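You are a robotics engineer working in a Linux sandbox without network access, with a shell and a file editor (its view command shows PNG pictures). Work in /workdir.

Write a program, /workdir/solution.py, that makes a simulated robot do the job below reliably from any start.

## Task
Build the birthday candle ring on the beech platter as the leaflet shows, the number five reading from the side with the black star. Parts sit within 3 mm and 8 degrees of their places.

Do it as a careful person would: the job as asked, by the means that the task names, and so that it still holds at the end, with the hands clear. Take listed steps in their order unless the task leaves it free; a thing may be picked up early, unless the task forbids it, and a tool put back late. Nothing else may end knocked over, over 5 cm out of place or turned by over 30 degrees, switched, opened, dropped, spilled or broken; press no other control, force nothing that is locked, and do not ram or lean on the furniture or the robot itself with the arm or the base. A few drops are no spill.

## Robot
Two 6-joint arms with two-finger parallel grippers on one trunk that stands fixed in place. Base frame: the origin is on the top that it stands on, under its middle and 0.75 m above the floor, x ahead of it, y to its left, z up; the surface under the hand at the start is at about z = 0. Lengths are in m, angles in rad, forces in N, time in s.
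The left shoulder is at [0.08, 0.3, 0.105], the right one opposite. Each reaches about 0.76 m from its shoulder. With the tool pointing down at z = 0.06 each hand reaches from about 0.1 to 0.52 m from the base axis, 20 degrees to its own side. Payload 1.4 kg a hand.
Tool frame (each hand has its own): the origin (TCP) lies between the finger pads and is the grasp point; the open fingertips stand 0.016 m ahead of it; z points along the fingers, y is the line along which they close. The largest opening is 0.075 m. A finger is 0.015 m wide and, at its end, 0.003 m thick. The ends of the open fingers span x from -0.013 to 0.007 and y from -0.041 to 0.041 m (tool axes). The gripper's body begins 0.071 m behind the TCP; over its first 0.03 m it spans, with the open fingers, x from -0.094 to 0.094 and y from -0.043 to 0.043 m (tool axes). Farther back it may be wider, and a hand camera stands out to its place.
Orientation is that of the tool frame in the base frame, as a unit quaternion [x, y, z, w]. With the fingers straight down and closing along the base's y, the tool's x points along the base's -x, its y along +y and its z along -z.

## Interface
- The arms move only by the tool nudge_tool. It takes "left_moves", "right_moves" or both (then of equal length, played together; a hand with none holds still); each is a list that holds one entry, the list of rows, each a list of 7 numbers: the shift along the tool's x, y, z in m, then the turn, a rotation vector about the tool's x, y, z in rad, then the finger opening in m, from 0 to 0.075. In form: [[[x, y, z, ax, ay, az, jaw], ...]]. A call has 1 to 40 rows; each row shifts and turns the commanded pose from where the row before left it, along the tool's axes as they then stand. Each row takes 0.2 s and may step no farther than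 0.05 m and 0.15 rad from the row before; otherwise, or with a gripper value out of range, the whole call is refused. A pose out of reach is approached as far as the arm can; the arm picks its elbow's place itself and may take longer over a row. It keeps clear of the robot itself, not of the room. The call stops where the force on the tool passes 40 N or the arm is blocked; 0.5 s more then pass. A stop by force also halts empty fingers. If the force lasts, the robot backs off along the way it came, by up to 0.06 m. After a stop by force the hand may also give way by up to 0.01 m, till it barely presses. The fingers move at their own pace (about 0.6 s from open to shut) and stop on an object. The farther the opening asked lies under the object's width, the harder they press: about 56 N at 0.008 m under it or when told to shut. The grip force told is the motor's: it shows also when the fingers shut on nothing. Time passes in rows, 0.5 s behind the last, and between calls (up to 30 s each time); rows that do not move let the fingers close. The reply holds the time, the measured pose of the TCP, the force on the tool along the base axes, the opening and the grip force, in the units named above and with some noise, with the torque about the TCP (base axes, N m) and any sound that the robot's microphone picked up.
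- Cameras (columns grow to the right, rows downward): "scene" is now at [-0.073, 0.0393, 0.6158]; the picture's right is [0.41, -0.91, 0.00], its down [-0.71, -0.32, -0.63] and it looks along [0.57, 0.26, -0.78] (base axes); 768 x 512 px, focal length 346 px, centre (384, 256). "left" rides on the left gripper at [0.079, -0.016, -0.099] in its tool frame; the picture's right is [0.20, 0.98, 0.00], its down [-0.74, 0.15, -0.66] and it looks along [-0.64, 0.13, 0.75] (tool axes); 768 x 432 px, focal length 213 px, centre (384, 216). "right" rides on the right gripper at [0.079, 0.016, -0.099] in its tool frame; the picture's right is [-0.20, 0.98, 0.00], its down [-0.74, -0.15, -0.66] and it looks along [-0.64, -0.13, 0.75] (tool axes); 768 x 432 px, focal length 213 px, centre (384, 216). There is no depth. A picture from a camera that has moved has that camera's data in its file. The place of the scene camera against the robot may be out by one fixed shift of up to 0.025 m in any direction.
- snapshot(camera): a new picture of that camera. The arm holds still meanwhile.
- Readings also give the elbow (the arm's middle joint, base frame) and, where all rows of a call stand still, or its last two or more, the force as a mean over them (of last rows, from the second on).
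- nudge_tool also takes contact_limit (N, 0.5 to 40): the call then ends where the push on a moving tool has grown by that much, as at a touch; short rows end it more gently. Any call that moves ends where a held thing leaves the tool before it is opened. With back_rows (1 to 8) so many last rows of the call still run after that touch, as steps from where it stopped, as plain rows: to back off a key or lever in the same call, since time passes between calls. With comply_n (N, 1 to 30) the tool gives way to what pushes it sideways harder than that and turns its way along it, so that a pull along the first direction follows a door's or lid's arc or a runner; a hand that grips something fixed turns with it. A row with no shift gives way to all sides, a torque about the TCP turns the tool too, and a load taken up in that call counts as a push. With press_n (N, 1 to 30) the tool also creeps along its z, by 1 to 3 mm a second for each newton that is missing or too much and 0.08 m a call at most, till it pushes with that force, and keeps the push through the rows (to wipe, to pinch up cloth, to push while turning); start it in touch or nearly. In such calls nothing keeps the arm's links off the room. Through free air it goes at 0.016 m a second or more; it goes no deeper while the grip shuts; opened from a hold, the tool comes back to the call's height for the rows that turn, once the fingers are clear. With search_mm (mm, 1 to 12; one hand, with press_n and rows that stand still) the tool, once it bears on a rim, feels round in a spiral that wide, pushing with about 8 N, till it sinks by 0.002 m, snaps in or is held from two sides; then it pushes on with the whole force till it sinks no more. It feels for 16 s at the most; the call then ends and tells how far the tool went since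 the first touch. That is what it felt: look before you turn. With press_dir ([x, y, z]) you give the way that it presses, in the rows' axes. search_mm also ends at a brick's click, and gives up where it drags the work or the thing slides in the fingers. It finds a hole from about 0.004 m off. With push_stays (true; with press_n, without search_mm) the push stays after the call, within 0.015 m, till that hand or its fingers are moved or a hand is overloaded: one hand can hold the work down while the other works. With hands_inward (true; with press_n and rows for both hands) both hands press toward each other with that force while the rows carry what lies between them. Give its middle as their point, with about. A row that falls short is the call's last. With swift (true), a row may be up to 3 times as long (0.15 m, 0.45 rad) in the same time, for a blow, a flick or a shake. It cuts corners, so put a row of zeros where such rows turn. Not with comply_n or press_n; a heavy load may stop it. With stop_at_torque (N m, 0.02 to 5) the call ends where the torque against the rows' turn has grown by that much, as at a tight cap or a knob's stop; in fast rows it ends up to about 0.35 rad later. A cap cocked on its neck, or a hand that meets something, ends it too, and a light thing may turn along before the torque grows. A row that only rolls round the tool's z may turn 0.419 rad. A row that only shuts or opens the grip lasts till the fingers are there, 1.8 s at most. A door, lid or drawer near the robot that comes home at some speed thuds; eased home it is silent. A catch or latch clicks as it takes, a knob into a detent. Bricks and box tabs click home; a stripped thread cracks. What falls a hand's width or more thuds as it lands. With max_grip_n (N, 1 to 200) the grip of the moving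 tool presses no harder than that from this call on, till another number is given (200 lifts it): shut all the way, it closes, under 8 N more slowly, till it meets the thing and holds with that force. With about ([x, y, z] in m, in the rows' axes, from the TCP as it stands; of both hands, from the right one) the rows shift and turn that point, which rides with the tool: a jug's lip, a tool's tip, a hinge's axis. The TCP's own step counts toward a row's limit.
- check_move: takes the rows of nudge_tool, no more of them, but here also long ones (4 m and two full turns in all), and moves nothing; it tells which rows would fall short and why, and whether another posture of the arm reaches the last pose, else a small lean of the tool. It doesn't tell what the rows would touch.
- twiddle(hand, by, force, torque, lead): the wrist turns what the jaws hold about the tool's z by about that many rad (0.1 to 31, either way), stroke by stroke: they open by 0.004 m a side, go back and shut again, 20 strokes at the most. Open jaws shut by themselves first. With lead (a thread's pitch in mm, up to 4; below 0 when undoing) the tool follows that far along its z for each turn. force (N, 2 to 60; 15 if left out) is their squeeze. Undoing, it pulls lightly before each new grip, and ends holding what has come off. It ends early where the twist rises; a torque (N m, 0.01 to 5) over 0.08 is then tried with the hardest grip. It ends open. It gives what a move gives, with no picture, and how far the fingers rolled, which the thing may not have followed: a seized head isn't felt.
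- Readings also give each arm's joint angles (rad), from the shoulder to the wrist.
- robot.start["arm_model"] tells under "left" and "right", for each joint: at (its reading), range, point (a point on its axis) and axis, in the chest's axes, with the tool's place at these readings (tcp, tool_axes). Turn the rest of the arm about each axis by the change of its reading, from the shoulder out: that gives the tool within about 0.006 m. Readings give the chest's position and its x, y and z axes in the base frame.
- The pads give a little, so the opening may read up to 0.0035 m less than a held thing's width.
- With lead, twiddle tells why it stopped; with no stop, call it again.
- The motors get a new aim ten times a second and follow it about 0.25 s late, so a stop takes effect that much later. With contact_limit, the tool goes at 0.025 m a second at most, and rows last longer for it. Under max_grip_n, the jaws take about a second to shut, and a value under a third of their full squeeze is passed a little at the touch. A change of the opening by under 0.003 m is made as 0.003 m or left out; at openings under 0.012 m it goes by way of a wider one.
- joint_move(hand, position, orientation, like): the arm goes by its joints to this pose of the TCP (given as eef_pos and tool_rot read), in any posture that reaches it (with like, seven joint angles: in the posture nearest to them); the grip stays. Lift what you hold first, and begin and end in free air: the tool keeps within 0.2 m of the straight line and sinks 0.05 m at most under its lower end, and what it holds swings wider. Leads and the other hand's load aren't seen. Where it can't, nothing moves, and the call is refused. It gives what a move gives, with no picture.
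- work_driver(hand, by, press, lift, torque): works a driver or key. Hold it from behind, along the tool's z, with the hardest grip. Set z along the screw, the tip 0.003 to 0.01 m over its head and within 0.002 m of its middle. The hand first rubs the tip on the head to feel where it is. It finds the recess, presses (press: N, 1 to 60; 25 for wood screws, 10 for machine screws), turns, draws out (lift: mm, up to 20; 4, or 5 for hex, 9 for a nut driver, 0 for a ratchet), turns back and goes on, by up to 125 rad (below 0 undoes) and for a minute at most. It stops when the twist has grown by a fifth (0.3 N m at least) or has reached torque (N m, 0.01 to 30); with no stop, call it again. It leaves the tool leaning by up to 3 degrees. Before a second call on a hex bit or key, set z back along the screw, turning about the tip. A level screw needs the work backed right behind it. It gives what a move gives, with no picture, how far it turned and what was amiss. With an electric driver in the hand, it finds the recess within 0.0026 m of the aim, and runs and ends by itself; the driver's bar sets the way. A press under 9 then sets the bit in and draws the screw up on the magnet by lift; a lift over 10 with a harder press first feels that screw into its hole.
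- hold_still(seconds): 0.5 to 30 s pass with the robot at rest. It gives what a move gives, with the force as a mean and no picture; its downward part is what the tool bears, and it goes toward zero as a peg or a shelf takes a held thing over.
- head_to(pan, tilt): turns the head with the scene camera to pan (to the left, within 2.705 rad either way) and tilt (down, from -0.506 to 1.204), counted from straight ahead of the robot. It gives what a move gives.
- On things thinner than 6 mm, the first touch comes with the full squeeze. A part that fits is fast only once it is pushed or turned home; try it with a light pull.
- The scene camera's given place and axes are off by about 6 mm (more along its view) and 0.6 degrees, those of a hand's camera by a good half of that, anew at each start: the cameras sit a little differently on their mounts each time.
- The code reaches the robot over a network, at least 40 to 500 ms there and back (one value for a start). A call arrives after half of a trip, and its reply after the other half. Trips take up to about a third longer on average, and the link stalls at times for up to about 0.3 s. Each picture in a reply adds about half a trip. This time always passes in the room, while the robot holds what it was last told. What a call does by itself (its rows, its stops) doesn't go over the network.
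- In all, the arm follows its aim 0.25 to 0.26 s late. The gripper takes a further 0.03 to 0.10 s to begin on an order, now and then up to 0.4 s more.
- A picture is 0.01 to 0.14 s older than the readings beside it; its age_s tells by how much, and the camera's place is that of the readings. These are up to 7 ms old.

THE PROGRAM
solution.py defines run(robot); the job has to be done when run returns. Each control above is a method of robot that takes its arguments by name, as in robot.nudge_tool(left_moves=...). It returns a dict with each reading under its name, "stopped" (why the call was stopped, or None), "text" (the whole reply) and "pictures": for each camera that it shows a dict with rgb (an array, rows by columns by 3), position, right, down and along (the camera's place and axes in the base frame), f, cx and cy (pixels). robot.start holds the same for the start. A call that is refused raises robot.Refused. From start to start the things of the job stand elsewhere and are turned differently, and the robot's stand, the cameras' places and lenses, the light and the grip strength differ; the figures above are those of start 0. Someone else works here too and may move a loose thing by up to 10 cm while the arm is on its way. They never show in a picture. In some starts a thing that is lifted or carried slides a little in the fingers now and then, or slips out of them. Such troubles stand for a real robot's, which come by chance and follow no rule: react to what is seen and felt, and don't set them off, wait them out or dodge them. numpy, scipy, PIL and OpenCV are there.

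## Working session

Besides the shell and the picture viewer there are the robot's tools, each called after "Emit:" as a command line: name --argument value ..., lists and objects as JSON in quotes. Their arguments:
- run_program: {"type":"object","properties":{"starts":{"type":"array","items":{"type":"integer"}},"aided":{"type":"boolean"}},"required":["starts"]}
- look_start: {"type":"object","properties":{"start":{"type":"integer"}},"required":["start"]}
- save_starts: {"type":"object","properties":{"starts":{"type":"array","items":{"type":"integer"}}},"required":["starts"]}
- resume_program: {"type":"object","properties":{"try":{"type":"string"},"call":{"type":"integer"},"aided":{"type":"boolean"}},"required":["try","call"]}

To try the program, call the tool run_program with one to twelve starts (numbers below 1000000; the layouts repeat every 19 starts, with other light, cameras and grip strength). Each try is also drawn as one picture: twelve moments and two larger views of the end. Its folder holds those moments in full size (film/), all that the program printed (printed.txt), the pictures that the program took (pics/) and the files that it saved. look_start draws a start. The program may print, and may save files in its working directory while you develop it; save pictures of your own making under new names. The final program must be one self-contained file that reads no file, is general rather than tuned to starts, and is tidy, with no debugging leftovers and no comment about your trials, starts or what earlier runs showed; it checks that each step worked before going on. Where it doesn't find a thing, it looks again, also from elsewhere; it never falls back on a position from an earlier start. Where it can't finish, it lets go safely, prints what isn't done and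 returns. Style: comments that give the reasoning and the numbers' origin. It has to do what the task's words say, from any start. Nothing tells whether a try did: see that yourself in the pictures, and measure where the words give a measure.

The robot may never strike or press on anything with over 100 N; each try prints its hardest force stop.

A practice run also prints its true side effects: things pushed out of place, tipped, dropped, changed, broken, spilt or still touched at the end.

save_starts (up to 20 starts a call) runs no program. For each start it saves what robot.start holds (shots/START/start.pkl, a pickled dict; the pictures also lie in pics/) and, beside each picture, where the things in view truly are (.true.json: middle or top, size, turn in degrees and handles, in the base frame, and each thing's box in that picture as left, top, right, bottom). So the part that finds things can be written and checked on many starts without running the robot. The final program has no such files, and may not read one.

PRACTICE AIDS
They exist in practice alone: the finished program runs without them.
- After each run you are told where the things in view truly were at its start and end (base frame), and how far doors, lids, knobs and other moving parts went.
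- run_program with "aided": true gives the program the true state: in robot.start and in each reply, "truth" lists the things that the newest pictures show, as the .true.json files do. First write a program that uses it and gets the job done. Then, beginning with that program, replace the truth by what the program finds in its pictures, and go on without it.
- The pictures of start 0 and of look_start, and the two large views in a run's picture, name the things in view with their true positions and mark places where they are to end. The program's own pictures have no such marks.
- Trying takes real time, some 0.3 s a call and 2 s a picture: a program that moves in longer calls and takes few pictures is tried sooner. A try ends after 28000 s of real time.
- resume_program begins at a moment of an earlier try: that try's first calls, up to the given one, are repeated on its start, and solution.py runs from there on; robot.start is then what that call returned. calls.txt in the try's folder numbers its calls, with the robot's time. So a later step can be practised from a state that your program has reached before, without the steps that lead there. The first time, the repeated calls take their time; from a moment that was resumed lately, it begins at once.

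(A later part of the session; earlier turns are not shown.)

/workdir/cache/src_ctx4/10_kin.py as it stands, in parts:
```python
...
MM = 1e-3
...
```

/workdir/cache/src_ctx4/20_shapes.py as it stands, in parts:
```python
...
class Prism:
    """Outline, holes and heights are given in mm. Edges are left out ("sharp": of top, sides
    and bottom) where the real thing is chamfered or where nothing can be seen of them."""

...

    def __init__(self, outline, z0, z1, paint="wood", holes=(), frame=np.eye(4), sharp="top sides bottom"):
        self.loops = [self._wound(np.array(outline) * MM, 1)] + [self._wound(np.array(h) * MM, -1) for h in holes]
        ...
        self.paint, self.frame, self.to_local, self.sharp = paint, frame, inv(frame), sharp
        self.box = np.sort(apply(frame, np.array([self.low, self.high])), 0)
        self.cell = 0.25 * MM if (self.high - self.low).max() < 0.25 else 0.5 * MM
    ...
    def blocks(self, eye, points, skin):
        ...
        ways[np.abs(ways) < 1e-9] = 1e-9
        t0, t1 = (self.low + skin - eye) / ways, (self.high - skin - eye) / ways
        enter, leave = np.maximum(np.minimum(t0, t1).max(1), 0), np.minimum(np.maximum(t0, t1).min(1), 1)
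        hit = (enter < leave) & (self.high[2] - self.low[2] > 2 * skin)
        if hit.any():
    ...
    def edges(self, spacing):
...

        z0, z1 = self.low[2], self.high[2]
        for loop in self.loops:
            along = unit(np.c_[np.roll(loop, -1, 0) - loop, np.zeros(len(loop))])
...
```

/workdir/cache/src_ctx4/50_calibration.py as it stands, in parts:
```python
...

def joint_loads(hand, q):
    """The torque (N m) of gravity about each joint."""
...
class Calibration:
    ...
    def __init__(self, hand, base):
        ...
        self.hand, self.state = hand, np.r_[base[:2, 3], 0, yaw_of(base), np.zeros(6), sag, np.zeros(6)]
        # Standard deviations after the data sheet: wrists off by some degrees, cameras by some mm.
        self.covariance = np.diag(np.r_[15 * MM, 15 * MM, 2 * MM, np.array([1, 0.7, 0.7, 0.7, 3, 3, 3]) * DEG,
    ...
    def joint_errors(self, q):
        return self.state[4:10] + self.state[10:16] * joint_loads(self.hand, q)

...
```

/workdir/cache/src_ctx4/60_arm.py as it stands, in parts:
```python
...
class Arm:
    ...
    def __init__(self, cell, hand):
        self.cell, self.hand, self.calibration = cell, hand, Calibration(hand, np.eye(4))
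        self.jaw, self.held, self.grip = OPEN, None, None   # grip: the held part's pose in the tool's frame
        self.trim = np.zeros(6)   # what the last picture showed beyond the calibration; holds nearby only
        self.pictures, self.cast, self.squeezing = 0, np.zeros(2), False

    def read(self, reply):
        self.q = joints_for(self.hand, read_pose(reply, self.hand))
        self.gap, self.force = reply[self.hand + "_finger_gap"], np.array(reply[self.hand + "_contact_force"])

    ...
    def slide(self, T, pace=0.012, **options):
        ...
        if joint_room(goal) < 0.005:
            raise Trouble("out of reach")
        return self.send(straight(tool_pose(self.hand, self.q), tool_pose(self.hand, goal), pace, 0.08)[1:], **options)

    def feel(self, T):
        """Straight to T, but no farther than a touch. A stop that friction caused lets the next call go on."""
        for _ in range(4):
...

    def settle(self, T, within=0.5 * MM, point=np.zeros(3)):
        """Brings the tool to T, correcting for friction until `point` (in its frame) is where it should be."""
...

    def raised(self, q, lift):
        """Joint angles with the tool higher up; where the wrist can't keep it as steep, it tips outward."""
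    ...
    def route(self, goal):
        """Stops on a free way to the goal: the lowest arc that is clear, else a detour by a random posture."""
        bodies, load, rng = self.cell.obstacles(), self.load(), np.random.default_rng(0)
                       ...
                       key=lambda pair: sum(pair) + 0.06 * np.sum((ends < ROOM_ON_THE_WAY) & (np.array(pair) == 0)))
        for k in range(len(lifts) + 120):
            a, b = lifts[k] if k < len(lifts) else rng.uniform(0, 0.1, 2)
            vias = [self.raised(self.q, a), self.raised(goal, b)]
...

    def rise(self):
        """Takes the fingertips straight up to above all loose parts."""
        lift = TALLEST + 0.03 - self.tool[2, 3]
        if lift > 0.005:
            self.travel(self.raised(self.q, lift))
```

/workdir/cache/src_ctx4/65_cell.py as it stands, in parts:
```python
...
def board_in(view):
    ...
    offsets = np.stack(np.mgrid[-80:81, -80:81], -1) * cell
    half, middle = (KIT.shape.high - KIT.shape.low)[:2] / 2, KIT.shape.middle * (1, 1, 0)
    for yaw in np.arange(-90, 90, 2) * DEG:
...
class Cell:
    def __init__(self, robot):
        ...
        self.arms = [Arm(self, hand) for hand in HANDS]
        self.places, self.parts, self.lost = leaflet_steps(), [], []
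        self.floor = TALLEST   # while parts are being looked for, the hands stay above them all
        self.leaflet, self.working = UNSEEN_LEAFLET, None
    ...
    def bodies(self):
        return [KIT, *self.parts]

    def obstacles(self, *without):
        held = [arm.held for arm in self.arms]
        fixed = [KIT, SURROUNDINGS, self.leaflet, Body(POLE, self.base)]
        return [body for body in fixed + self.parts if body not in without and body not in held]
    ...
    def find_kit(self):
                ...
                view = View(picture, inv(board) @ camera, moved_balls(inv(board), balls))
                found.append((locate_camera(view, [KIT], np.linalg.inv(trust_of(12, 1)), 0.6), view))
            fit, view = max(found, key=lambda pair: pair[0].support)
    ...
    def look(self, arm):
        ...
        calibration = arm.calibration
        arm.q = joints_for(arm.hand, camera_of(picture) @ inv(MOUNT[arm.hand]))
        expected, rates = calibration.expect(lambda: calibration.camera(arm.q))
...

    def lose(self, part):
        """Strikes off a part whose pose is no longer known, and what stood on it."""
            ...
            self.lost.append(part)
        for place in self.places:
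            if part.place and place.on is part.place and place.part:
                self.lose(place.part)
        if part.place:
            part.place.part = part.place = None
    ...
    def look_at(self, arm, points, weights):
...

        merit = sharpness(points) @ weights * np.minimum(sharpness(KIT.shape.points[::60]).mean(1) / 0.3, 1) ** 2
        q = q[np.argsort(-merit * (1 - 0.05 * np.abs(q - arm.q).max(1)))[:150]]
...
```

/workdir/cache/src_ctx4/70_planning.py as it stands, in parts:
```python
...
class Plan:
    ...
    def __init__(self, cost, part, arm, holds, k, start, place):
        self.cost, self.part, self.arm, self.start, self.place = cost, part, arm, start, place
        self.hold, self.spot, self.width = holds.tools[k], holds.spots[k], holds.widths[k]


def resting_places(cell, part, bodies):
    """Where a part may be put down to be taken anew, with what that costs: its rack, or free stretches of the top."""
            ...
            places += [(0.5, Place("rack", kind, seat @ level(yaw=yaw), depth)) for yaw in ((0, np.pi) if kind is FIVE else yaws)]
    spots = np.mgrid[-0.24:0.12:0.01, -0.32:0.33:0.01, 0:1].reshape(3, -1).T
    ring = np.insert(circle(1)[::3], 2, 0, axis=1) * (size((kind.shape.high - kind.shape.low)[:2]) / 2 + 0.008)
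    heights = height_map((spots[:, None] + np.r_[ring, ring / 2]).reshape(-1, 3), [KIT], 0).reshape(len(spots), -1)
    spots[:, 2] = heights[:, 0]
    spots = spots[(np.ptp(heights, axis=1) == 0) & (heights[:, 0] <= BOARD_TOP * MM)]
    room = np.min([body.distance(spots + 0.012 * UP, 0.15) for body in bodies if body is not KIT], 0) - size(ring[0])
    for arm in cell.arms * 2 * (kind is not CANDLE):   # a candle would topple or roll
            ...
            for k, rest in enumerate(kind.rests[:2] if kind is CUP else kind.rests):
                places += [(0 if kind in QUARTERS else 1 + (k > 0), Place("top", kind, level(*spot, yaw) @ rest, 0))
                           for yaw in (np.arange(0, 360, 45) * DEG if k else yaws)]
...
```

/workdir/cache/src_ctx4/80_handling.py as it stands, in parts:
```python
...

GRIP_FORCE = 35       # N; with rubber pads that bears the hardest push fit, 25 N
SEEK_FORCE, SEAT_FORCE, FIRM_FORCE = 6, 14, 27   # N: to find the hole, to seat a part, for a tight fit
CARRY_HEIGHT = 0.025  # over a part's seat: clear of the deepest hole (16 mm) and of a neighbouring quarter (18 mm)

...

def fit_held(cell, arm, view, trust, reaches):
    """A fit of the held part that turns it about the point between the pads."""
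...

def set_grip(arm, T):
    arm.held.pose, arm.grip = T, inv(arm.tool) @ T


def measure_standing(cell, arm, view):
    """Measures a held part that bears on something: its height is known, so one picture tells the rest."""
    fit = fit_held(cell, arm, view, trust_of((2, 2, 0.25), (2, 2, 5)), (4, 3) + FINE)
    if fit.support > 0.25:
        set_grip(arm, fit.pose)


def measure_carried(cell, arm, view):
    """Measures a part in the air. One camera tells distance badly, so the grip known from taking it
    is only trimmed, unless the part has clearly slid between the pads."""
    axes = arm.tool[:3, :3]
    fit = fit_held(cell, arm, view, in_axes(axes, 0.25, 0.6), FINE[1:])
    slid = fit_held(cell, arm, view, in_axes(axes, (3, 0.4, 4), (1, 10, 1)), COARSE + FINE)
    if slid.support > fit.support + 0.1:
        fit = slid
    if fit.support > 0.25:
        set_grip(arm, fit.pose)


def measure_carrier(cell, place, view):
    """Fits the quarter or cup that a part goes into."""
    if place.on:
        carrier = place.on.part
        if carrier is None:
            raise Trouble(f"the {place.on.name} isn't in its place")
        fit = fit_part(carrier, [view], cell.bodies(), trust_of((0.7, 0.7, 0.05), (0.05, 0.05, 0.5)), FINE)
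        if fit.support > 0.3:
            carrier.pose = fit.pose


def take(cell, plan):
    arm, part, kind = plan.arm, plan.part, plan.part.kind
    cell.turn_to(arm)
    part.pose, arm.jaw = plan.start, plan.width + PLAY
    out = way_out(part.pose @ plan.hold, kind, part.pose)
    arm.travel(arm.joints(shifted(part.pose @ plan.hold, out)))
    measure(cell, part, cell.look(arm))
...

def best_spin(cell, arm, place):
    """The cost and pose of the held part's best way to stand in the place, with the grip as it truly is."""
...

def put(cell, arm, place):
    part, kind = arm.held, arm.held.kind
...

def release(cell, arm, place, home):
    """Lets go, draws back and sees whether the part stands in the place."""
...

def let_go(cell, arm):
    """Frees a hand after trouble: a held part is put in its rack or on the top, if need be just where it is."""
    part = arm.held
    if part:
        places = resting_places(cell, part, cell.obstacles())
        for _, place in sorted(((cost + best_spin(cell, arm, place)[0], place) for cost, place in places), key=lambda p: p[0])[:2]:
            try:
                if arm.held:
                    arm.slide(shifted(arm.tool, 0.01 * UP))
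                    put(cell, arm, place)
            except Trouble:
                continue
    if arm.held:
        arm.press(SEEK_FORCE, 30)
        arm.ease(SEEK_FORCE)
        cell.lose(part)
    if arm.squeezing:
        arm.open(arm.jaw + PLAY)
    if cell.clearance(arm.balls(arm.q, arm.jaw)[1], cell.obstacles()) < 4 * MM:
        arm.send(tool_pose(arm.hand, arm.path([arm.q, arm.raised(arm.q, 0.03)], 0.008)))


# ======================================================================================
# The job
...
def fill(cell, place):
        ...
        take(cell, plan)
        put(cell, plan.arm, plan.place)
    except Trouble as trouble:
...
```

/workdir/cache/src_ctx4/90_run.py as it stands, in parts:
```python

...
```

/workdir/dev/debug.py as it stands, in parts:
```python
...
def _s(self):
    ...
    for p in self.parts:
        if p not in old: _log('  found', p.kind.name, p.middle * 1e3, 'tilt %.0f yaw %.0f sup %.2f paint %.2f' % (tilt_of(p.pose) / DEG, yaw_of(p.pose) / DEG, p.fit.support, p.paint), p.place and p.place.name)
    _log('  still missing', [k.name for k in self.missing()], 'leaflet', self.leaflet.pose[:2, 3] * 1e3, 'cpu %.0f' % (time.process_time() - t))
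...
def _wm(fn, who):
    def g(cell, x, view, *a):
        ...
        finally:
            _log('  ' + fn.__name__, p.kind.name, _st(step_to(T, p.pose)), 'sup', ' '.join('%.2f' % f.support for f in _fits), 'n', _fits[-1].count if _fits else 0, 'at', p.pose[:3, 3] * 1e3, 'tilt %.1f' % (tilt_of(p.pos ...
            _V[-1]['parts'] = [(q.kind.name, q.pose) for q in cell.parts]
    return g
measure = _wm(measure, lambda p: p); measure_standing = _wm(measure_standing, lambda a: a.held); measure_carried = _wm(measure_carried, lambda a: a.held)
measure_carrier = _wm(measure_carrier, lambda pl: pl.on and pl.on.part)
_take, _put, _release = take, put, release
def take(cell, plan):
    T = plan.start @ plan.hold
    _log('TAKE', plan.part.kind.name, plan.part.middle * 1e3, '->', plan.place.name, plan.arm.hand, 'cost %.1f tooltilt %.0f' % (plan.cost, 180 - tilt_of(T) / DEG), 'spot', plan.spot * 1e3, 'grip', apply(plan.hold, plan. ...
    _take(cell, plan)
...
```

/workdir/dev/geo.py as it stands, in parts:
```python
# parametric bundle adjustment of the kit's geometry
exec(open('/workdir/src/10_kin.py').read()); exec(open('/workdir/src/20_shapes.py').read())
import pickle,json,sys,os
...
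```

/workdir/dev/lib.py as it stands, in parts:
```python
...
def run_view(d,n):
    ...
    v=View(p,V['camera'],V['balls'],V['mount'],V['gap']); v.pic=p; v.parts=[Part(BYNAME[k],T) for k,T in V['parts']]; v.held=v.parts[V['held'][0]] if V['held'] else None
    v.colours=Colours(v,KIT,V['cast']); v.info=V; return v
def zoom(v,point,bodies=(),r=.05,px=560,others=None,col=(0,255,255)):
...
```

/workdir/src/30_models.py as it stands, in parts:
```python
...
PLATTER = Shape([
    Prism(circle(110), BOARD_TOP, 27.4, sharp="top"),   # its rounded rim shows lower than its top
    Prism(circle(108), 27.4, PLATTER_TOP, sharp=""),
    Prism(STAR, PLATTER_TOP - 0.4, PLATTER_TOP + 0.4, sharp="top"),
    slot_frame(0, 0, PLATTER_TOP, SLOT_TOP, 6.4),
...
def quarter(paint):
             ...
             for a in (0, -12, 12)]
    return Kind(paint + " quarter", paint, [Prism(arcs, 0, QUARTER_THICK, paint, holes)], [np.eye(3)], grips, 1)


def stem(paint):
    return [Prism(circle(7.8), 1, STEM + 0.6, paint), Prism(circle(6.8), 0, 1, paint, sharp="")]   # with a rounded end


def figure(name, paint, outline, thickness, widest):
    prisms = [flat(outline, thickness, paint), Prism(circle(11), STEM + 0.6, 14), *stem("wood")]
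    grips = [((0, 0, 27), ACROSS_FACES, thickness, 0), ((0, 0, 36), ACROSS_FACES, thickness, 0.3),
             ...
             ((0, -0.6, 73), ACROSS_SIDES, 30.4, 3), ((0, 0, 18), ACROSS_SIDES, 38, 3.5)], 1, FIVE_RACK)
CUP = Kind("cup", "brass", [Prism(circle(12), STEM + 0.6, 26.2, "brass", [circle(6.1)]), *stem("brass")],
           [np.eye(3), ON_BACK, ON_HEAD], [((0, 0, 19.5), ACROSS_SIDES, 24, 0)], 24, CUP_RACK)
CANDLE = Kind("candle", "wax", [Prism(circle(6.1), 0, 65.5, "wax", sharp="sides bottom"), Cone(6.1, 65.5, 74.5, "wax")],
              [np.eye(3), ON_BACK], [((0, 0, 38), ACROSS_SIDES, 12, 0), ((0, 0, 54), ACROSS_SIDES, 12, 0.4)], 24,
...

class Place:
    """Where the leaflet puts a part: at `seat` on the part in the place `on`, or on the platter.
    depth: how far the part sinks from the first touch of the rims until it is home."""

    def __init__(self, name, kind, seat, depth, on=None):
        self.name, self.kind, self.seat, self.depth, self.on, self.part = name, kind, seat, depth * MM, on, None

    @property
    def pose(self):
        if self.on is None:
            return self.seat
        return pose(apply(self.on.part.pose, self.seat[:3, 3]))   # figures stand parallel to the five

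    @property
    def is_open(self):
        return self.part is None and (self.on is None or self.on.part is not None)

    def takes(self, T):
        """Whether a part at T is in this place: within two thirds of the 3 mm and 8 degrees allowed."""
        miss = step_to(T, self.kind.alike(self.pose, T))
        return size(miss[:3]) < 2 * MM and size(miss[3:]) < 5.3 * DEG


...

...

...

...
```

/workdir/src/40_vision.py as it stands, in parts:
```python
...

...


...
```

```bash
cd /workdir; python3 - <<'E'
exec(open('dev/ed.py').read())
f='20_shapes.py'
sub(f,'''"""Outline, holes and heights are given in mm. Edges are left out ("sharp": of top, sides
    and bottom) where the real thing is chamfered or where nothing can be seen of them."""''','''"""Outline, holes and heights are given in mm. sharp: which edges show in pictures.
    rounded: how far from bottom and top the edges show, where these are rounded off."""''')
sub(f,'sharp="top sides bottom"):','sharp="top sides bottom", rounded=(0, 0)):')
sub(f,'''        self.box = np.sort''','''        self.rims = (z0 + rounded[0]) * MM, (z1 - rounded[1]) * MM
        self.box = np.sort''')
sub(f,'z0, z1 = self.low[2], self.high[2]\n','z0, z1 = self.rims\n')
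sub(f,'''        t0, t1 = (self.low + skin - eye) / ways, (self.high - skin - eye) / ways
''','''        low, high = np.r_[self.low[:2], self.rims[0]] + skin, np.r_[self.high[:2], self.rims[1]] - skin
        t0, t1 = (low - eye) / ways, (high - eye) / ways
''')
sub(f,'(self.high[2] - self.low[2] > 2 * skin)','(high[2] > low[2])')
f='30_models.py'
sub(f,'''    Prism(circle(110), BOARD_TOP, 27.4, sharp="top"),   # its rounded rim shows lower than its top
    Prism(circle(108), 27.4, PLATTER_TOP, sharp=""),
''','''    Prism(circle(110), BOARD_TOP, PLATTER_TOP, sharp="top", rounded=(0, 1.8)),
''')
between(f,'def stem(','def figure(','''def stem(paint):
    return Prism(circle(7.8), 0, STEM, paint, rounded=(1.2, 0))


''')
sub(f,'Prism(circle(11), STEM + 0.6, 14), *stem("wood")]','Prism(circle(11), STEM, 14, rounded=(0.8, 0)), stem("wood")]')
sub(f,'[Prism(circle(12), STEM + 0.6, 26.2, "brass", [circle(6.1)]), *stem("brass")]','[Prism(circle(12), STEM, 26.2, "brass", [circle(6.1)], rounded=(0.7, 0)), stem("brass")]')
sub(f,'''    return Kind(paint + " quarter", paint, [Prism(arcs, 0, QUARTER_THICK, paint, holes)], [np.eye(3)], grips, 1)''','''    return Kind(paint + " quarter", paint, [Prism(arcs, 0, QUARTER_THICK, paint, holes, rounded=(0.9, 0))], [np.eye(3)], grips, 1)''')
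sub(f,'Cone(6.1, 65.5, 74.5, "wax")','Cone(6.1, 65.8, 75, "wax")'); sub(f,'0, 65.5, "wax"','0, 65.8, "wax"')
between(f,'class Place:','# ====','''class Place:
    """Where a part is to go: at `seat` on the thing in the place `on`, or in the kit's frame.
    depth: how far (mm) the part sinks from the first touch of the rims until it is home."""

    def __init__(self, name, kind, seat, depth, on=None):
        self.name, self.kind, self.seat, self.depth, self.on, self.part = name, kind, seat, depth * MM, on, None

    @property
    def pose(self):
        return self.on.part.pose @ self.seat if self.on else self.seat

    @property
    def is_open(self):
        return self.part is None and self.on.part is not None

    def takes(self, T):
        """Whether a part at T is in this place: within two thirds of the 3 mm and 8 degrees allowed."""
        miss = step_to(T, self.kind.alike(self.pose, T))
        return size(miss[:3]) < 2 * MM and size(miss[3:]) < 5.3 * DEG


def leaflet_steps(platter):
    """The places in the order of the leaflet's steps 2 to 7; step 1 is the bare platter. Angles count
    to the left from the side opposite the star."""
    base = Place("platter", None, np.eye(4), 0)
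    base.part = platter
    ring = {a: Place(kind.name, kind, level(*np.multiply(on_ring(a, QUARTER_OUT), MM), PLATTER_TOP * MM, a * DEG),
                     PEG_TOP - PLATTER_TOP, base) for kind, a in ((RED, 45), (YELLOW, -45), (BLUE, 135), (GREEN, -135))}

    def hole(kind, a):
        middle = min(ring, key=lambda b: abs(a - b))
        x, y = on_ring(a - middle)
        seat = level(*np.array([x - QUARTER_OUT, y, QUARTER_THICK - STEM]) * MM, -middle * DEG)   # parallel to the five
        return Place(f"{kind.name} at {a} degrees", kind, seat, STEM, ring[middle])

    five = Place("five", FIVE, level(z=PLATTER_TOP * MM), SLOT_TOP - PLATTER_TOP, base)
    cups = [hole(CUP, a) for a in (22.5, -22.5, 67.5, -67.5, -157.5)]
    figures = [hole(FLOWER, 157.5), hole(TREE, -112.5), hole(HEART, 112.5)]
    candles = [Place("candle in the " + cup.name, CANDLE, level(z=(26 - BORE) * MM), BORE, cup) for cup in cups]
    return [*ring.values(), five, *cups, *figures, *candles]


''')
E
cat dev/hy2.py | head -60; cat > dev/z1.py <<'E'
exec(open('/workdir/dev/lib.py').read())
c=[]
for st in range(19,38):
    vs,things,K=load_views(st); ps=[Part(BYNAME[k],T) for k,T in pickle.load(open(f'cache/parts_{st}.pkl','rb'))]
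    for p in ps:
        if p.kind is FLOWER:
            for v in vs:
                pt=apply(p.pose,np.array([0,0,.03]))
                if v.mount is not None and v.shows(pt[None],[q for q in ps if q is not p]).all():
                    side=unit(pt-v.eye)@p.pose[:3,0]
                    if abs(side)>.45: c.append((size(pt-v.eye)*v.blur,unit(pt-v.eye)[0]>0,st,zoom(v,pt,r=.035,px=300)))
c.sort(key=lambda x:x[0]); o=[x for x in c if x[1]][:4]+[x for x in c if not x[1]][:4]
print([(round(x[0],2),x[1],x[2]) for x in o]); save('z1',[x[3] for x in o],4)
E
python3 dev/z1.py
```

```text
exec(open('/workdir/dev/lib.py').read())
im=np.full((6*170,3*460,3),255,'u1')
for col,st in enumerate((42,47,50)):
    R=pickle.load(open(run_dir(f'012_start{st}')+'/hyst.pkl','rb'))
    i0=[i for i,r in enumerate(R) if r['kind']=='look'][0]; C=tool_pose('left',R[i0]['q']); rows=[]
    for r,l in zip(R[i0+2::2][:36],R[i0+3::2]):
        for row in r['rows'][0]: C=C@pose(row[:3],Rotation.from_rotvec(row[3:6]).as_matrix())
        rows.append([joints_for('left',C),r['q'],l['q']])
    A=np.array(rows); A=(A-A.mean(0,keepdims=True)[:,:1])*1e3
    print(st,'look-move sd',(A[:,2]-A[:,1]).std(0),'read-cmd sd',(A[:,2]-A[:,0]).std(0))
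    for j in range(6):
        for k,c in ((0,(0,0,0)),(2,(220,0,0))):
            y=A[:,k,j]-A[:,k,j].mean(); P=np.c_[col*460+10+np.arange(36)*12,j*170+85-y*6].astype(np.int32); cv2.polylines(im,[P],False,c,1,cv2.LINE_AA)
            for p in P: cv2.circle(im,tuple(map(int,p)),2,c,-1)
save('hy',[im],1)
[(np.float64(0.16), np.True_, 27), (np.float64(0.18), np.True_, 24), (np.float64(0.2), np.True_, 30), (np.float64(0.28), np.True_, 23), (np.float64(0.31), np.False_, 23)]
```

View /workdir/v/z1.png

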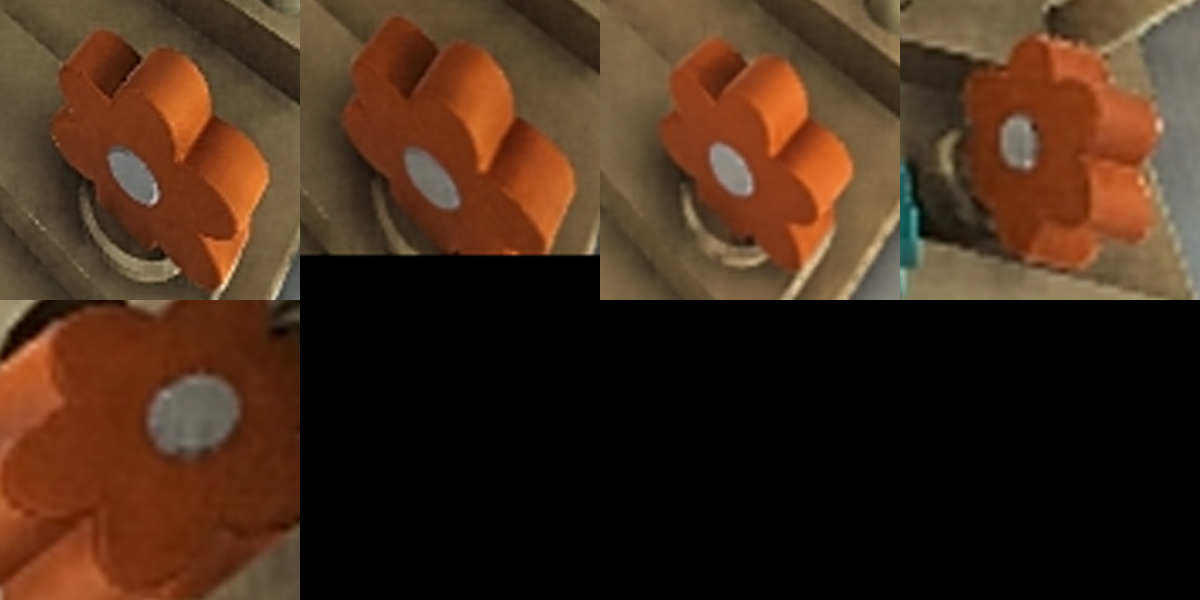

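```bash
cd /workdir; python3 - <<'E'
exec(open('dev/ed.py').read())
f='50_calibration.py'
sub(f,'''def joint_loads(''','''BACKLASH = 0.003   # rad either way, in the swing joint: the only long lever that gravity doesn't hold to one side


def joint_loads(''')
sub(f,'''        # Standard deviations after''','''        self.slack = 0.0   # where the swing joint stands within its backlash
        # Standard deviations after''')
sub(f,'return self.state[4:10] + self.state[10:16] * joint_loads(self.hand, q)','return self.state[4:10] + self.state[10:16] * joint_loads(self.hand, q) + (self.slack, 0, 0, 0, 0, 0)')
f='60_arm.py'
sub(f,'''        self.pictures, self.cast, self.squeezing = 0, np.zeros(2), False

    def read(self, reply):
        self.q = joints_for(self.hand, read_pose(reply, self.hand))
''','''        self.q, self.pictures, self.cast, self.squeezing = np.zeros(6), 0, np.zeros(2), False

    def read_joints(self, q):
        """The arm stays behind while the swing motor crosses its backlash."""
        self.calibration.slack = np.clip(self.calibration.slack - (q[0] - self.q[0]), -BACKLASH, BACKLASH)
        self.q = q

    def read(self, reply):
        self.read_joints(joints_for(self.hand, read_pose(reply, self.hand)))
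''')
sub(f,'''            raise Trouble("out of reach")
''','''            raise Trouble("out of reach")
        swing = goal[0] - self.q[0]
        if abs(swing) > 0.0005:   # less is 0.2 mm at the tool, and not worth crossing the backlash for
            goal[0] += self.calibration.slack + BACKLASH * np.sign(swing)
''')
between(f,'    def settle(','    def raised(','''    def settle(self, T, within, point=np.zeros(3)):
        """Brings the tool to T, until `point` (in its frame) is where it should be. The joints stick and slip,
        so that full corrections of under 1.5 mm would hunt about the goal."""
        for _ in range(8):
            miss, step = size((apply(T, point) - apply(self.tool, point)) * (1, 1, 0.4)), step_to(self.tool, T)
            if miss < within and size(step[3:]) < 0.8 * DEG:
                return
            if self.slide(nudged(self.tool, step * (1 if miss > 1.5 * MM else 0.7))):
                raise Trouble("the hand met something")

''')
sub(f,'''        for k in range(len(lifts) + 120):
''','''        tips = self.calibration.frames(np.array([self.q, goal]))[-1][:, :3, 3]
        if not self.held and size((tips[0] - tips[1])[:2]) > 0.04:   # things may have been moved: over them all is safest
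            lifts.insert(0, np.maximum(TALLEST + 0.03 - tips[:, 2], 0))
        for k in range(len(lifts) + 120):
''')
sub(f,'''lowest arc that is clear''','''lowest arc that is clear''')

f='40_vision.py'
sub(f,'def landmarks():','def landmarks(platter):')
sub(f,'return np.concatenate(across, 1), np.array([beside, dark]) * MM','return np.concatenate(across, 1), apply(platter.pose, np.array([beside, dark]) * MM)')
sub(f,'def likely_cameras(view, covariance, rng):','def likely_cameras(view, platter, covariance, rng):')
sub(f,'zip(cues, landmarks())','zip(cues, landmarks(platter))')
sub(f,'''            fits = [fitted(start, COARSE[2:] + FINE[1:3], 5) for start in likely_cameras(view, covariance, rng)[:40:10]]
''','''            starts = likely_cameras(view, bodies[1], covariance, rng)[:40:10]
            fits = [fitted(start, COARSE[2:] + FINE[1:3], 5) for start in starts]
''')
sub(f,'''    """Corrects the view's camera by the edges of the bodies that aren't held; covariance is that of its present
    pose. Starts afresh from other likely poses until the support is good enough. Returns the best Fit."""''','''    """Corrects the view's camera by the edges of the bodies (board, platter, parts); covariance is that of its
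    present pose. Starts afresh from other likely poses until the support is good enough. Returns the best Fit."""''')

f='65_cell.py'
sub(f,'(KIT.shape.high - KIT.shape.low)[:2] / 2, KIT.shape.middle','(BOARD.shape.high - BOARD.shape.low)[:2] / 2, BOARD.shape.middle')
sub(f,'''        self.places, self.parts, self.lost = leaflet_steps(), [], []
''','''        self.platter = Body(PLATTER, np.eye(4))
        self.places, self.parts, self.lost = leaflet_steps(self.platter), [], []
''')
sub(f,'return [KIT, *self.parts]','return [BOARD, self.platter, *self.parts]')
sub(f,'fixed = [KIT, SURROUNDINGS','fixed = [BOARD, self.platter, SURROUNDINGS')
sub(f,'locate_camera(view, [KIT], np','locate_camera(view, [BOARD, self.platter], np')
sub(f,'sharpness(KIT.shape.points[::60])','sharpness(np.r_[BOARD.shape.points, PLATTER.points][::60])')
sub(f,'arm.q = joints_for(arm.hand, camera_of(picture) @ inv(MOUNT[arm.hand]))','arm.read_joints(joints_for(arm.hand, camera_of(picture) @ inv(MOUNT[arm.hand])))')
sub(f,'''    def lose(self, part):''','''    def riders(self, body):
        """The body and all that has been put on it."""
        above = [place.part for place in self.places if place.part and place.on.part is body]
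        return [body] + [rider for part in above for rider in self.riders(part)]

    def track(self, body, views, trust, reaches):
        """Fits the platter, a quarter or a cup, with what stands on it, and moves them all if the fit is good."""
        group = self.riders(body)
        sights = [(view, *view.edges_of(member, self.bodies())) for view in views for member in group]
        fit = Fit(sights, body.pose, body.pose, trust, reaches)
        if fit.support > 0.3:
            move = level(*fit.pose[:2, 3], body.pose[2, 3], yaw_of(fit.pose)) @ inv(body.pose)
            for member in group:
                member.pose = move @ member.pose
        return fit

    def lose(self, part):''')
sub(f,'''        for place in self.places:
            if part.place and place.on is part.place and place.part:
                self.lose(place.part)
''','''        for rider in self.riders(part)[1:]:
            self.lose(rider)
''')
f='70_planning.py'
between(f,'def resting_places(','    spots = np.mgrid','''def resting_place(kind, T):
    """The pose T as a place; it is as deep as the rack's hole, if it lies in one."""
    racked = any(size((T - seat)[:3, 3]) < 3 * MM for seat in kind.seats)
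    depth = height_map(T[None, :3, 3] + (0.009, 0, 0), [BOARD], 0)[0] / MM - BOARD_TOP if racked else 0
    return Place("rack" if racked else "top", kind, T, depth)


def resting_places(cell, part, bodies):
    """Where a part may be put down to be taken anew, with what that costs: its rack, or free stretches of the top."""
    kind, places = part.kind, []
    yaws = np.arange(0, 360 / kind.turns, 45) * DEG
    for seat in kind.seats:
        if is_free(kind, seat[None], bodies)[0] and len(places) < 4:
            places += [(0.5, resting_place(kind, seat @ level(yaw=yaw))) for yaw in ((0, np.pi) if kind is FIVE else yaws)]
''')
sub(f,'.reshape(-1, 3), [KIT], 0)','.reshape(-1, 3), [BOARD], 0)')
sub(f,'if body is not KIT]','if body is not BOARD]')
sub(f,'Place("top", kind, level(*spot, yaw) @ rest, 0))','resting_place(kind, level(*spot, yaw) @ rest))')
sub(f,'''        self.hold, self.spot, self.width = holds.tools[k], holds.spots[k], holds.widths[k]''','''        self.hold, self.spot, self.width = holds.tools[k], holds.spots[k], holds.widths[k]''')
E
grep -n "def apply" -A3 src/10_kin.py
```

```text
44:def apply(T, points):
45-    return points @ np.swapaxes(T[..., :3, :3], -1, -2) + (T[:3, 3] if T.ndim == 2 else T[..., None, :3, 3])
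46-
47-
```

```bash
cd /workdir; python3 - <<'E'
exec(open('dev/ed.py').read())
f='80_handling.py'
between(f,'GRIP_FORCE = 35','CARRY_HEIGHT','''GRIP_FORCE, WAX_GRIP_FORCE = 60, 35   # N: a hard grip keeps a tall part from pivoting; wax gets less
SEEK_FORCE, SEAT_FORCE, FIRM_FORCE = 6, 14, 27   # N: to find the hole, to seat a part, for a tight fit (up to 25 N)
HOVER = 1.5 * MM      # over the rim: so low that the way down adds little error
''')
between(f,'def fit_held(','def best_spin(','''def set_grip(arm, T):
    arm.held.pose, arm.grip = T, inv(arm.tool) @ T


def fit_held(cell, arm, view, shift, pivot, reaches, standing=False):
    """Fits the held part. The flat pads centre it and square it; it can only shift between them
    (by about `shift` mm) and pivot about their closing line (by about `pivot` degrees)."""
    spot, hold = pose(arm.plan.spot), arm.plan.hold
    free = step_to(spot, arm.grip @ hold @ spot) * (1, 0, 1, 0, 1, 0)
    centre = arm.tool @ nudged(spot, free)
    pinched = Part(arm.held.kind, centre @ inv(hold @ spot))
    points, directions = view.edges_of(pinched, [body for body in cell.bodies() if body is not arm.held], 1.5)
    trust = in_axes(arm.tool[:3, :3], (shift, 0.3, shift), (0.4, pivot, 0.4))
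    trust[2, 2] += standing / (0.2 * MM) ** 2
    # Neighbouring edge points err alike, so a picture is worth about 25 of them.
    fit = Fit([(view, points, directions)], centre, centre, trust * max(len(points) / 25, 1), reaches)
    fit.pose = fit.pose @ inv(hold @ spot)
    return fit


def measure_held(cell, arm, view, standing=False):
    """One camera tells distance badly. So the grip is measured well only while the part stands at a known
    height; in the air it is merely trimmed, unless the part has clearly slid between the pads."""
    fit = fit_held(cell, arm, view, *((1, 1, (3,) + FINE) if standing else (0.2, 0.3, FINE[1:])), standing)
    slid = fit_held(cell, arm, view, 8, 20, COARSE + FINE, standing)
    if slid.support > fit.support + 0.12:
        fit = slid
    if fit.support > 0.25:
        set_grip(arm, fit.pose)


def measure_carrier(cell, place, view):
    """Fits the platter, and then the quarter or cup that the part goes into."""
    if place.on:
        if place.on.part is None:
            raise Trouble(f"the {place.on.name} isn't in its place")
        cell.track(cell.platter, [view], trust_of((1, 1, 0.02), (0.02, 0.02, 0.5)), (3,) + FINE)
        if place.on.part is not cell.platter:
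            cell.track(place.on.part, [view], trust_of((0.5, 0.5, 0.02), (0.02, 0.02, 0.3)), FINE[1:])


def take(cell, plan):
    arm, part, kind = plan.arm, plan.part, plan.part.kind
    cell.turn_to(arm)
    part.pose, arm.jaw = plan.start, plan.width + PLAY
    out = way_out(part.pose @ plan.hold, kind, part.pose)
    arm.travel(arm.joints(shifted(part.pose @ plan.hold, out)))
    measure(cell, part, cell.look(arm))
    moved, tool = step_to(plan.start, part.pose), part.pose @ plan.hold
    if cell.lost or size(moved[:3]) > 6 * MM or size(moved[3:]) > 10 * DEG or \\
            tool_costs(arm, tool[None], arm.jaw, kind, part.pose, cell.obstacles(part), 0.7)[0] == np.inf:
        raise Trouble("things lie otherwise than they seemed")
    arm.settle(shifted(tool, out), 1.5 * MM)
    arm.feel(tool)
    arm.settle(tool, 0.8 * MM)
    arm.shut(WAX_GRIP_FORCE if kind is CANDLE else GRIP_FORCE)
    if not -4.5 * MM < arm.gap - plan.width < 2.5 * MM:
        arm.open(plan.width + PLAY)
        arm.slide(shifted(tool, out))
        raise Trouble(f"the fingers didn't close on the {kind.name} as they should")
    arm.held, arm.plan, arm.jaw, plan.start = part, plan, plan.width, part.pose
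    set_grip(arm, plan.start)
    view = cell.look(arm)
    set_grip(arm, plan.start)   # anew, as the picture has told better where the tool is
    measure_held(cell, arm, view, standing=True)
    if arm.slide(shifted(arm.tool, CARRY_HEIGHT * UP), 0.006):
        raise Trouble(f"the {kind.name} doesn't come up")


''')
between(f,'def put(','def release(','''class Insertion:
    """Puts the held part in a place."""

    def __init__(self, cell, arm, place):
        self.cell, self.arm, self.place, self.part, self.spin = cell, arm, place, arm.held, None

    @property
    def home(self):
        return self.place.kind.alike(self.place.pose, self.spin)

    @property
    def height(self):
        return self.part.pose[2, 3] - self.home[2, 3]

    def tool_at(self, height, aside=np.zeros(3)):
        return shifted(self.home, height * UP + aside) @ inv(self.arm.grip)

    def feet(self):
        """The two ends of what has to go in, in the tool's frame."""
        half = self.part.shape.high[1] / 2 * (self.part.kind.turns == 1)
        return apply(self.arm.grip, np.array([(0, half, 0), (0, -half, 0)]))

    def look(self):
        view = self.cell.look(self.arm)
        measure_held(self.cell, self.arm, view)
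        measure_carrier(self.cell, self.place, view)

    def approach(self):
        """To just over the rim, by way of a stop higher up that shows whether the part has slid on the way."""
        arm = self.arm
        for _ in range(3):
            cost, self.spin = best_spin(self.cell, arm, self.place)
            if cost == np.inf:
                raise Trouble(f"the {self.part.kind.name} can't be put down as it is held")
            arm.travel(arm.joints(self.tool_at(CARRY_HEIGHT)))
            grip = arm.grip
            self.look()
            slid = step_to(grip, arm.grip)
            if size(slid[:3]) < 2 * MM and size(slid[3:]) < 3 * DEG:
                break
        arm.settle(self.tool_at(CARRY_HEIGHT), 1 * MM, self.feet())
        arm.feel(self.tool_at(self.place.depth + 2 * HOVER))

    def aim(self, aside):
        """Moves and looks in turn until the picture shows the foot over the hole, which has about 0.4 mm of play."""
        for _ in range(4):
            self.arm.settle(self.tool_at(self.place.depth + HOVER, aside), 0.25 * MM, self.feet())
            self.look()
            if self.arm.miss(self.tool_at(self.height, aside), self.feet()) < 0.35 * MM:
                return

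    def push(self):
        """Presses down, gently until the part has entered; returns whether it has gone home."""
        arm, depth, force = self.arm, self.place.depth, SEEK_FORCE
        arm.press(force, 4 + int(depth / (3 * MM)))
        if self.height > max(depth - 2.5 * MM, 2.5 * MM):   # on the rim
            view = self.cell.look(arm)
            measure_carrier(self.cell, self.place, view)
            set_grip(arm, shifted(self.part.pose, min(depth - self.height, 0) * UP))
            measure_held(self.cell, arm, view, standing=True)
            if arm.miss(self.tool_at(self.height), self.feet()) < 0.7 * MM:   # its rounded end may yet slide in
                force = SEAT_FORCE
                arm.press(force, 5)
        if self.height < max(depth - 2.5 * MM, 2.5 * MM) and depth:
            for force in (SEAT_FORCE, FIRM_FORCE):
                arm.press(force, 6)
                if self.height < 0.7 * MM:
                    break
        arm.ease(force)
        return self.height < 2 * MM

    def run(self):
        self.approach()
        for attempt in range(12 if self.place.depth else 1):
            # If true aim doesn't do it, the aim goes round the hole in a widening spiral.
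            self.aim(0.35 * MM * np.sqrt(max(attempt - 1, 0)) * turn(2, 2.4 * attempt)[:, 0])
            if self.push() or not self.place.depth:
                return release(self.cell, self.arm, self.place, self.home)
            self.arm.slide(shifted(self.arm.tool, (self.place.depth + HOVER - self.height) * UP), 0.004)
        raise Trouble(f"the {self.part.kind.name} doesn't go in")


''')
between(f,'def let_go(','# ====','''def let_go(cell, arm):
    """Frees a hand after trouble: a held part goes back to where it was or to another resting place,
    and failing that is set down just where it is."""
    part = arm.held
    if part:
        places = [(0, resting_place(part.kind, arm.plan.start))] + resting_places(cell, part, cell.obstacles())
        for _, place in sorted(((cost + best_spin(cell, arm, place)[0], place) for cost, place in places), key=lambda p: p[0])[:3]:
            try:
                if arm.held:
                    arm.rise()
                    Insertion(cell, arm, place).run()
            except Trouble:
                continue
    if arm.held:
        arm.press(SEEK_FORCE, 30)
        arm.ease(SEEK_FORCE)
        cell.lose(part)
    if arm.squeezing:
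        arm.open(arm.jaw + PLAY)
    arm.rise()


''')
f='60_arm.py'
between(f,'    def settle(','            if miss < within','''    def miss(self, T, points):
        """How far the points (in the tool's frame) are from where they would be with the tool at T; height counts less."""
        return size((apply(T, points) - apply(self.tool, points)) * (1, 1, 0.3)).max()

    def settle(self, T, within, points=np.zeros((1, 3))):
        """Brings the tool to T. The joints stick and slip, so full corrections of under 1.5 mm would hunt about the goal."""
        for _ in range(8):
            miss, step = self.miss(T, points), step_to(self.tool, T)
''')
between(f,'    def rise(',None,'''    def rise(self):
        """Takes the fingertips, or what they hold, straight up to above all loose parts."""
        lift = min(TALLEST + 0.012 - self.balls(self.q, self.jaw, self.load())[1][:, 2].min(), 0.1)
        if lift > 0.005:
            self.send(tool_pose(self.hand, self.path([self.q, self.raised(self.q, 0.02), self.raised(self.q, max(lift, 0.02))], 0.01)))
''')
sub(f,'''self.jaw, self.held, self.grip = OPEN, None, None   # grip''','''self.jaw, self.held, self.plan, self.grip = OPEN, None, None, None   # grip''')
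f='90_run.py'
f='80_handling.py'
sub(f,'put(cell, plan.arm, plan.place)','Insertion(cell, plan.arm, plan.place).run()')

f='/workdir/dev/debug.py'
between(f,'measure = _wm','_take, _put','''measure = _wm(measure, lambda p: p)
_mh = _wm(lambda c, a, v, s: _mh0(c, a, v, s), lambda a: a.held); _mh0 = measure_held
def measure_held(cell, arm, view, standing=False):
    _L.write('  STAND' if standing else '  air'); _mh(cell, arm, view, standing)
measure_carrier = _wm(measure_carrier, lambda pl: pl.on and pl.on.part)
''')
sub(f,"fn.__name__, p.kind.name,","fn.__name__.strip('<lambda>'), p.kind.name if isinstance(p, Part) else 'platter',")
sub(f,"_V[-1]['parts'] = [(q.kind.name, q.pose) for q in cell.parts]","_V[-1]['parts'] = [(q.kind.name, q.pose) for q in cell.parts]; _V[-1]['platter'] = cell.platter.pose")
sub(f,'_take, _put, _release = take, put, release','_take, _put, _release, _push = take, Insertion.run, release, Insertion.push')
between(f,'def put(','def release(','''def _p(self):
    place = self.place; _log('PUT', place.name, place.pose[:3, 3] * 1e3, 'rim %.1f' % ((place.pose[2, 3] + place.depth) * 1e3)); _put(self)
Insertion.run = _p
def _off(self):
    s = step_to(self.home, self.part.pose); R = self.arm.tool[:3, :3]; y = R[:, 1]; x = np.cross(y, UP)
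    return 'off(tool x,y) %.2f %.2f h %.1f rot %s' % (s[:3] @ x * 1e3, s[:3] @ y * 1e3, self.height * 1e3, s[3:] / DEG)
def _pu(self):
    _log('  PUSH', _off(self)); ok = _push(self); _log('  PUSHED', ok, _off(self)); return ok
Insertion.push = _pu
''')
f='/workdir/dev/lib.py'
sub(f,"v.colours=Colours(v,KIT,V['cast'])","v.platter=Body(PLATTER,V.get('platter',np.eye(4))); v.colours=Colours(v,KIT,V['cast'])")
E
cat > dev/summ.py <<'E'
import sys,re,glob
for name in sys.argv[1:]:
  for d in sorted(glob.glob(f'/workdir/runs/*{name}*')):
    o=[]; 
    for l in open(d+'/log.txt'):
        if l.startswith('PUT'): o.append([l.split()[1][:4]+':',''])
        elif l.startswith('SEARCH'): o.append(['S',''])
        elif l.startswith('LOSE'): o.append(['L-'+l.split()[1][:4],''])
        elif l.startswith('Traceback'): o.append(['CRASH',''])
        elif l.startswith('!!'): o.append(['[!'+l.split(':')[-1].strip()[-34:]+']',''])
        elif 'press_n' in l and o: o[-1][1]+='s' if 'search' in l else {'6':'.','14':'-','27':'+'}.get(re.search(r"press_n': (\d+)",l).group(1),'?')
    print(d.split('/')[-1],' '.join(a+b for a,b in o))
E
cat > dev/t8.py <<'E'
exec(open('/workdir/dev/lib.py').read())
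for st in map(int,sys.argv[1:]):
    vs,things,K=load_views(st); t=time.time(); votes=Votes(PAINTS); cast=np.zeros(2)
    for v in vs:
        v.colours=Colours(v,KIT,cast); cast=v.colours.cast
        if v.located: votes.add(v)
    t1=time.time()-t; parts=[]
    for k in KN.values(): parts+=votes.find(k,5 if k in(CUP,CANDLE) else 1,[*KIT,*parts],k.seats*(k.turns>2))
    print('start',st,len(parts),'%.1f %.1f'%(t1,time.time()-t),'cups',' '.join('%.2f'%p.fit.support for p in parts if p.kind is CUP))
    for p in parts:
        c=[t for t in things if KN.get(t['name']) is p.kind]; t=min(c,key=lambda t:size(t['kit']-p.middle)) if c else None
        if p.fit.support<.5 or p.paint<.4 or t and (size(p.middle-t['kit'])>.004 or abs(tilt_of(p.pose)/DEG-t['tilt'])>4 or p.kind.turns<3 and abs(wrap((yaw_of(p.pose)-t['yaw']*DEG+yaw_of(K)-np.pi/2)*p.kind.turns))>.06*p.kind.turns): print('  ',p.kind.name[:6].ljust(6),'%.2f %d %4d paint %.2f'%(p.fit.support,p.fit.askew,p.fit.count,p.paint),(p.middle*1e3).round(),'tilt %.0f'%(tilt_of(p.pose)/DEG),t and ((p.middle-t['kit'])*1e3).round(1),t and t['tilt'],t and p.kind.turns<3 and round(wrap((yaw_of(p.pose)-t['yaw']*DEG+yaw_of(K)-np.pi/2)*p.kind.turns)/DEG/p.kind.turns))
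    pickle.dump([(p.kind.name,p.pose) for p in parts],open(f'cache/parts_{st}.pkl','wb'))
E
cat dev/all8.sh; sh dev/build.sh; time sh dev/all8.sh t8
```

```text
export OMP_NUM_THREADS=1 OPENBLAS_NUM_THREADS=1
python3 dev/$1.py $(seq 19 28) > /tmp/a.txt 2>&1 & python3 dev/$1.py $(seq 29 37) > /tmp/b.txt 2>&1; wait; cat /tmp/a.txt /tmp/b.txt
2101 solution.py
start 19 18 3.4 19.9 cups 0.79 0.79 0.75 0.72 0.76
start 20 18 3.2 16.0 cups 0.72 0.89 0.89 0.83 0.90
start 21 18 3.2 19.2 cups 0.82 0.89 0.83 0.80 0.63
   candle 0.80 0  194 paint 0.23 [ -66. -316.   49.] tilt 0 [-2.5  1.1  1.6] 0 False
start 22 18 3.0 16.0 cups 0.82 0.77 0.82 0.70 0.68
start 23 18 3.0 14.3 cups 0.80 0.84 0.75 0.76 0.77
   candle 0.85 0  164 paint 0.26 [ -66. -316.   49.] tilt 0 [-0.8  0.3  1.6] 0 False
start 24 18 2.8 20.1 cups 0.69 0.72 0.85 0.85 0.83
start 25 18 3.3 21.2 cups 0.76 0.73 0.74 0.63 0.72
start 26 17 2.8 31.4 cups 0.73 0.66 0.56 0.76
start 27 18 2.6 14.2 cups 0.73 0.92 0.91 0.91 0.91
start 28 18 2.8 16.3 cups 0.76 0.81 0.80 0.82 0.87
start 29 18 3.5 19.2 cups 0.67 0.74 0.66 0.81 0.80
start 30 18 3.4 19.1 cups 0.91 0.86 0.87 0.85 0.79
   candle 0.78 0  160 paint 0.39 [ -67. -228.   49.] tilt 0 [ 0.3 -0.1  1.6] 0 False
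start 31 18 3.2 20.0 cups 0.82 0.71 0.72 0.85 0.73
start 32 18 3.0 15.3 cups 0.83 0.87 0.80 0.83 0.61
start 33 18 3.2 16.7 cups 0.78 0.65 0.51 0.57 0.64
start 34 18 2.8 16.2 cups 0.90 0.90 0.82 0.88 0.77
start 35 18 3.1 16.0 cups 0.76 0.89 0.84 0.75 0.72
start 36 18 3.2 21.8 cups 0.75 0.81 0.85 0.91 0.89
start 37 18 3.0 15.4 cups 0.87 0.78 0.85 0.84 0.86
real	3m12.345s
user	5m50.179s
sys	0m2.674s
```

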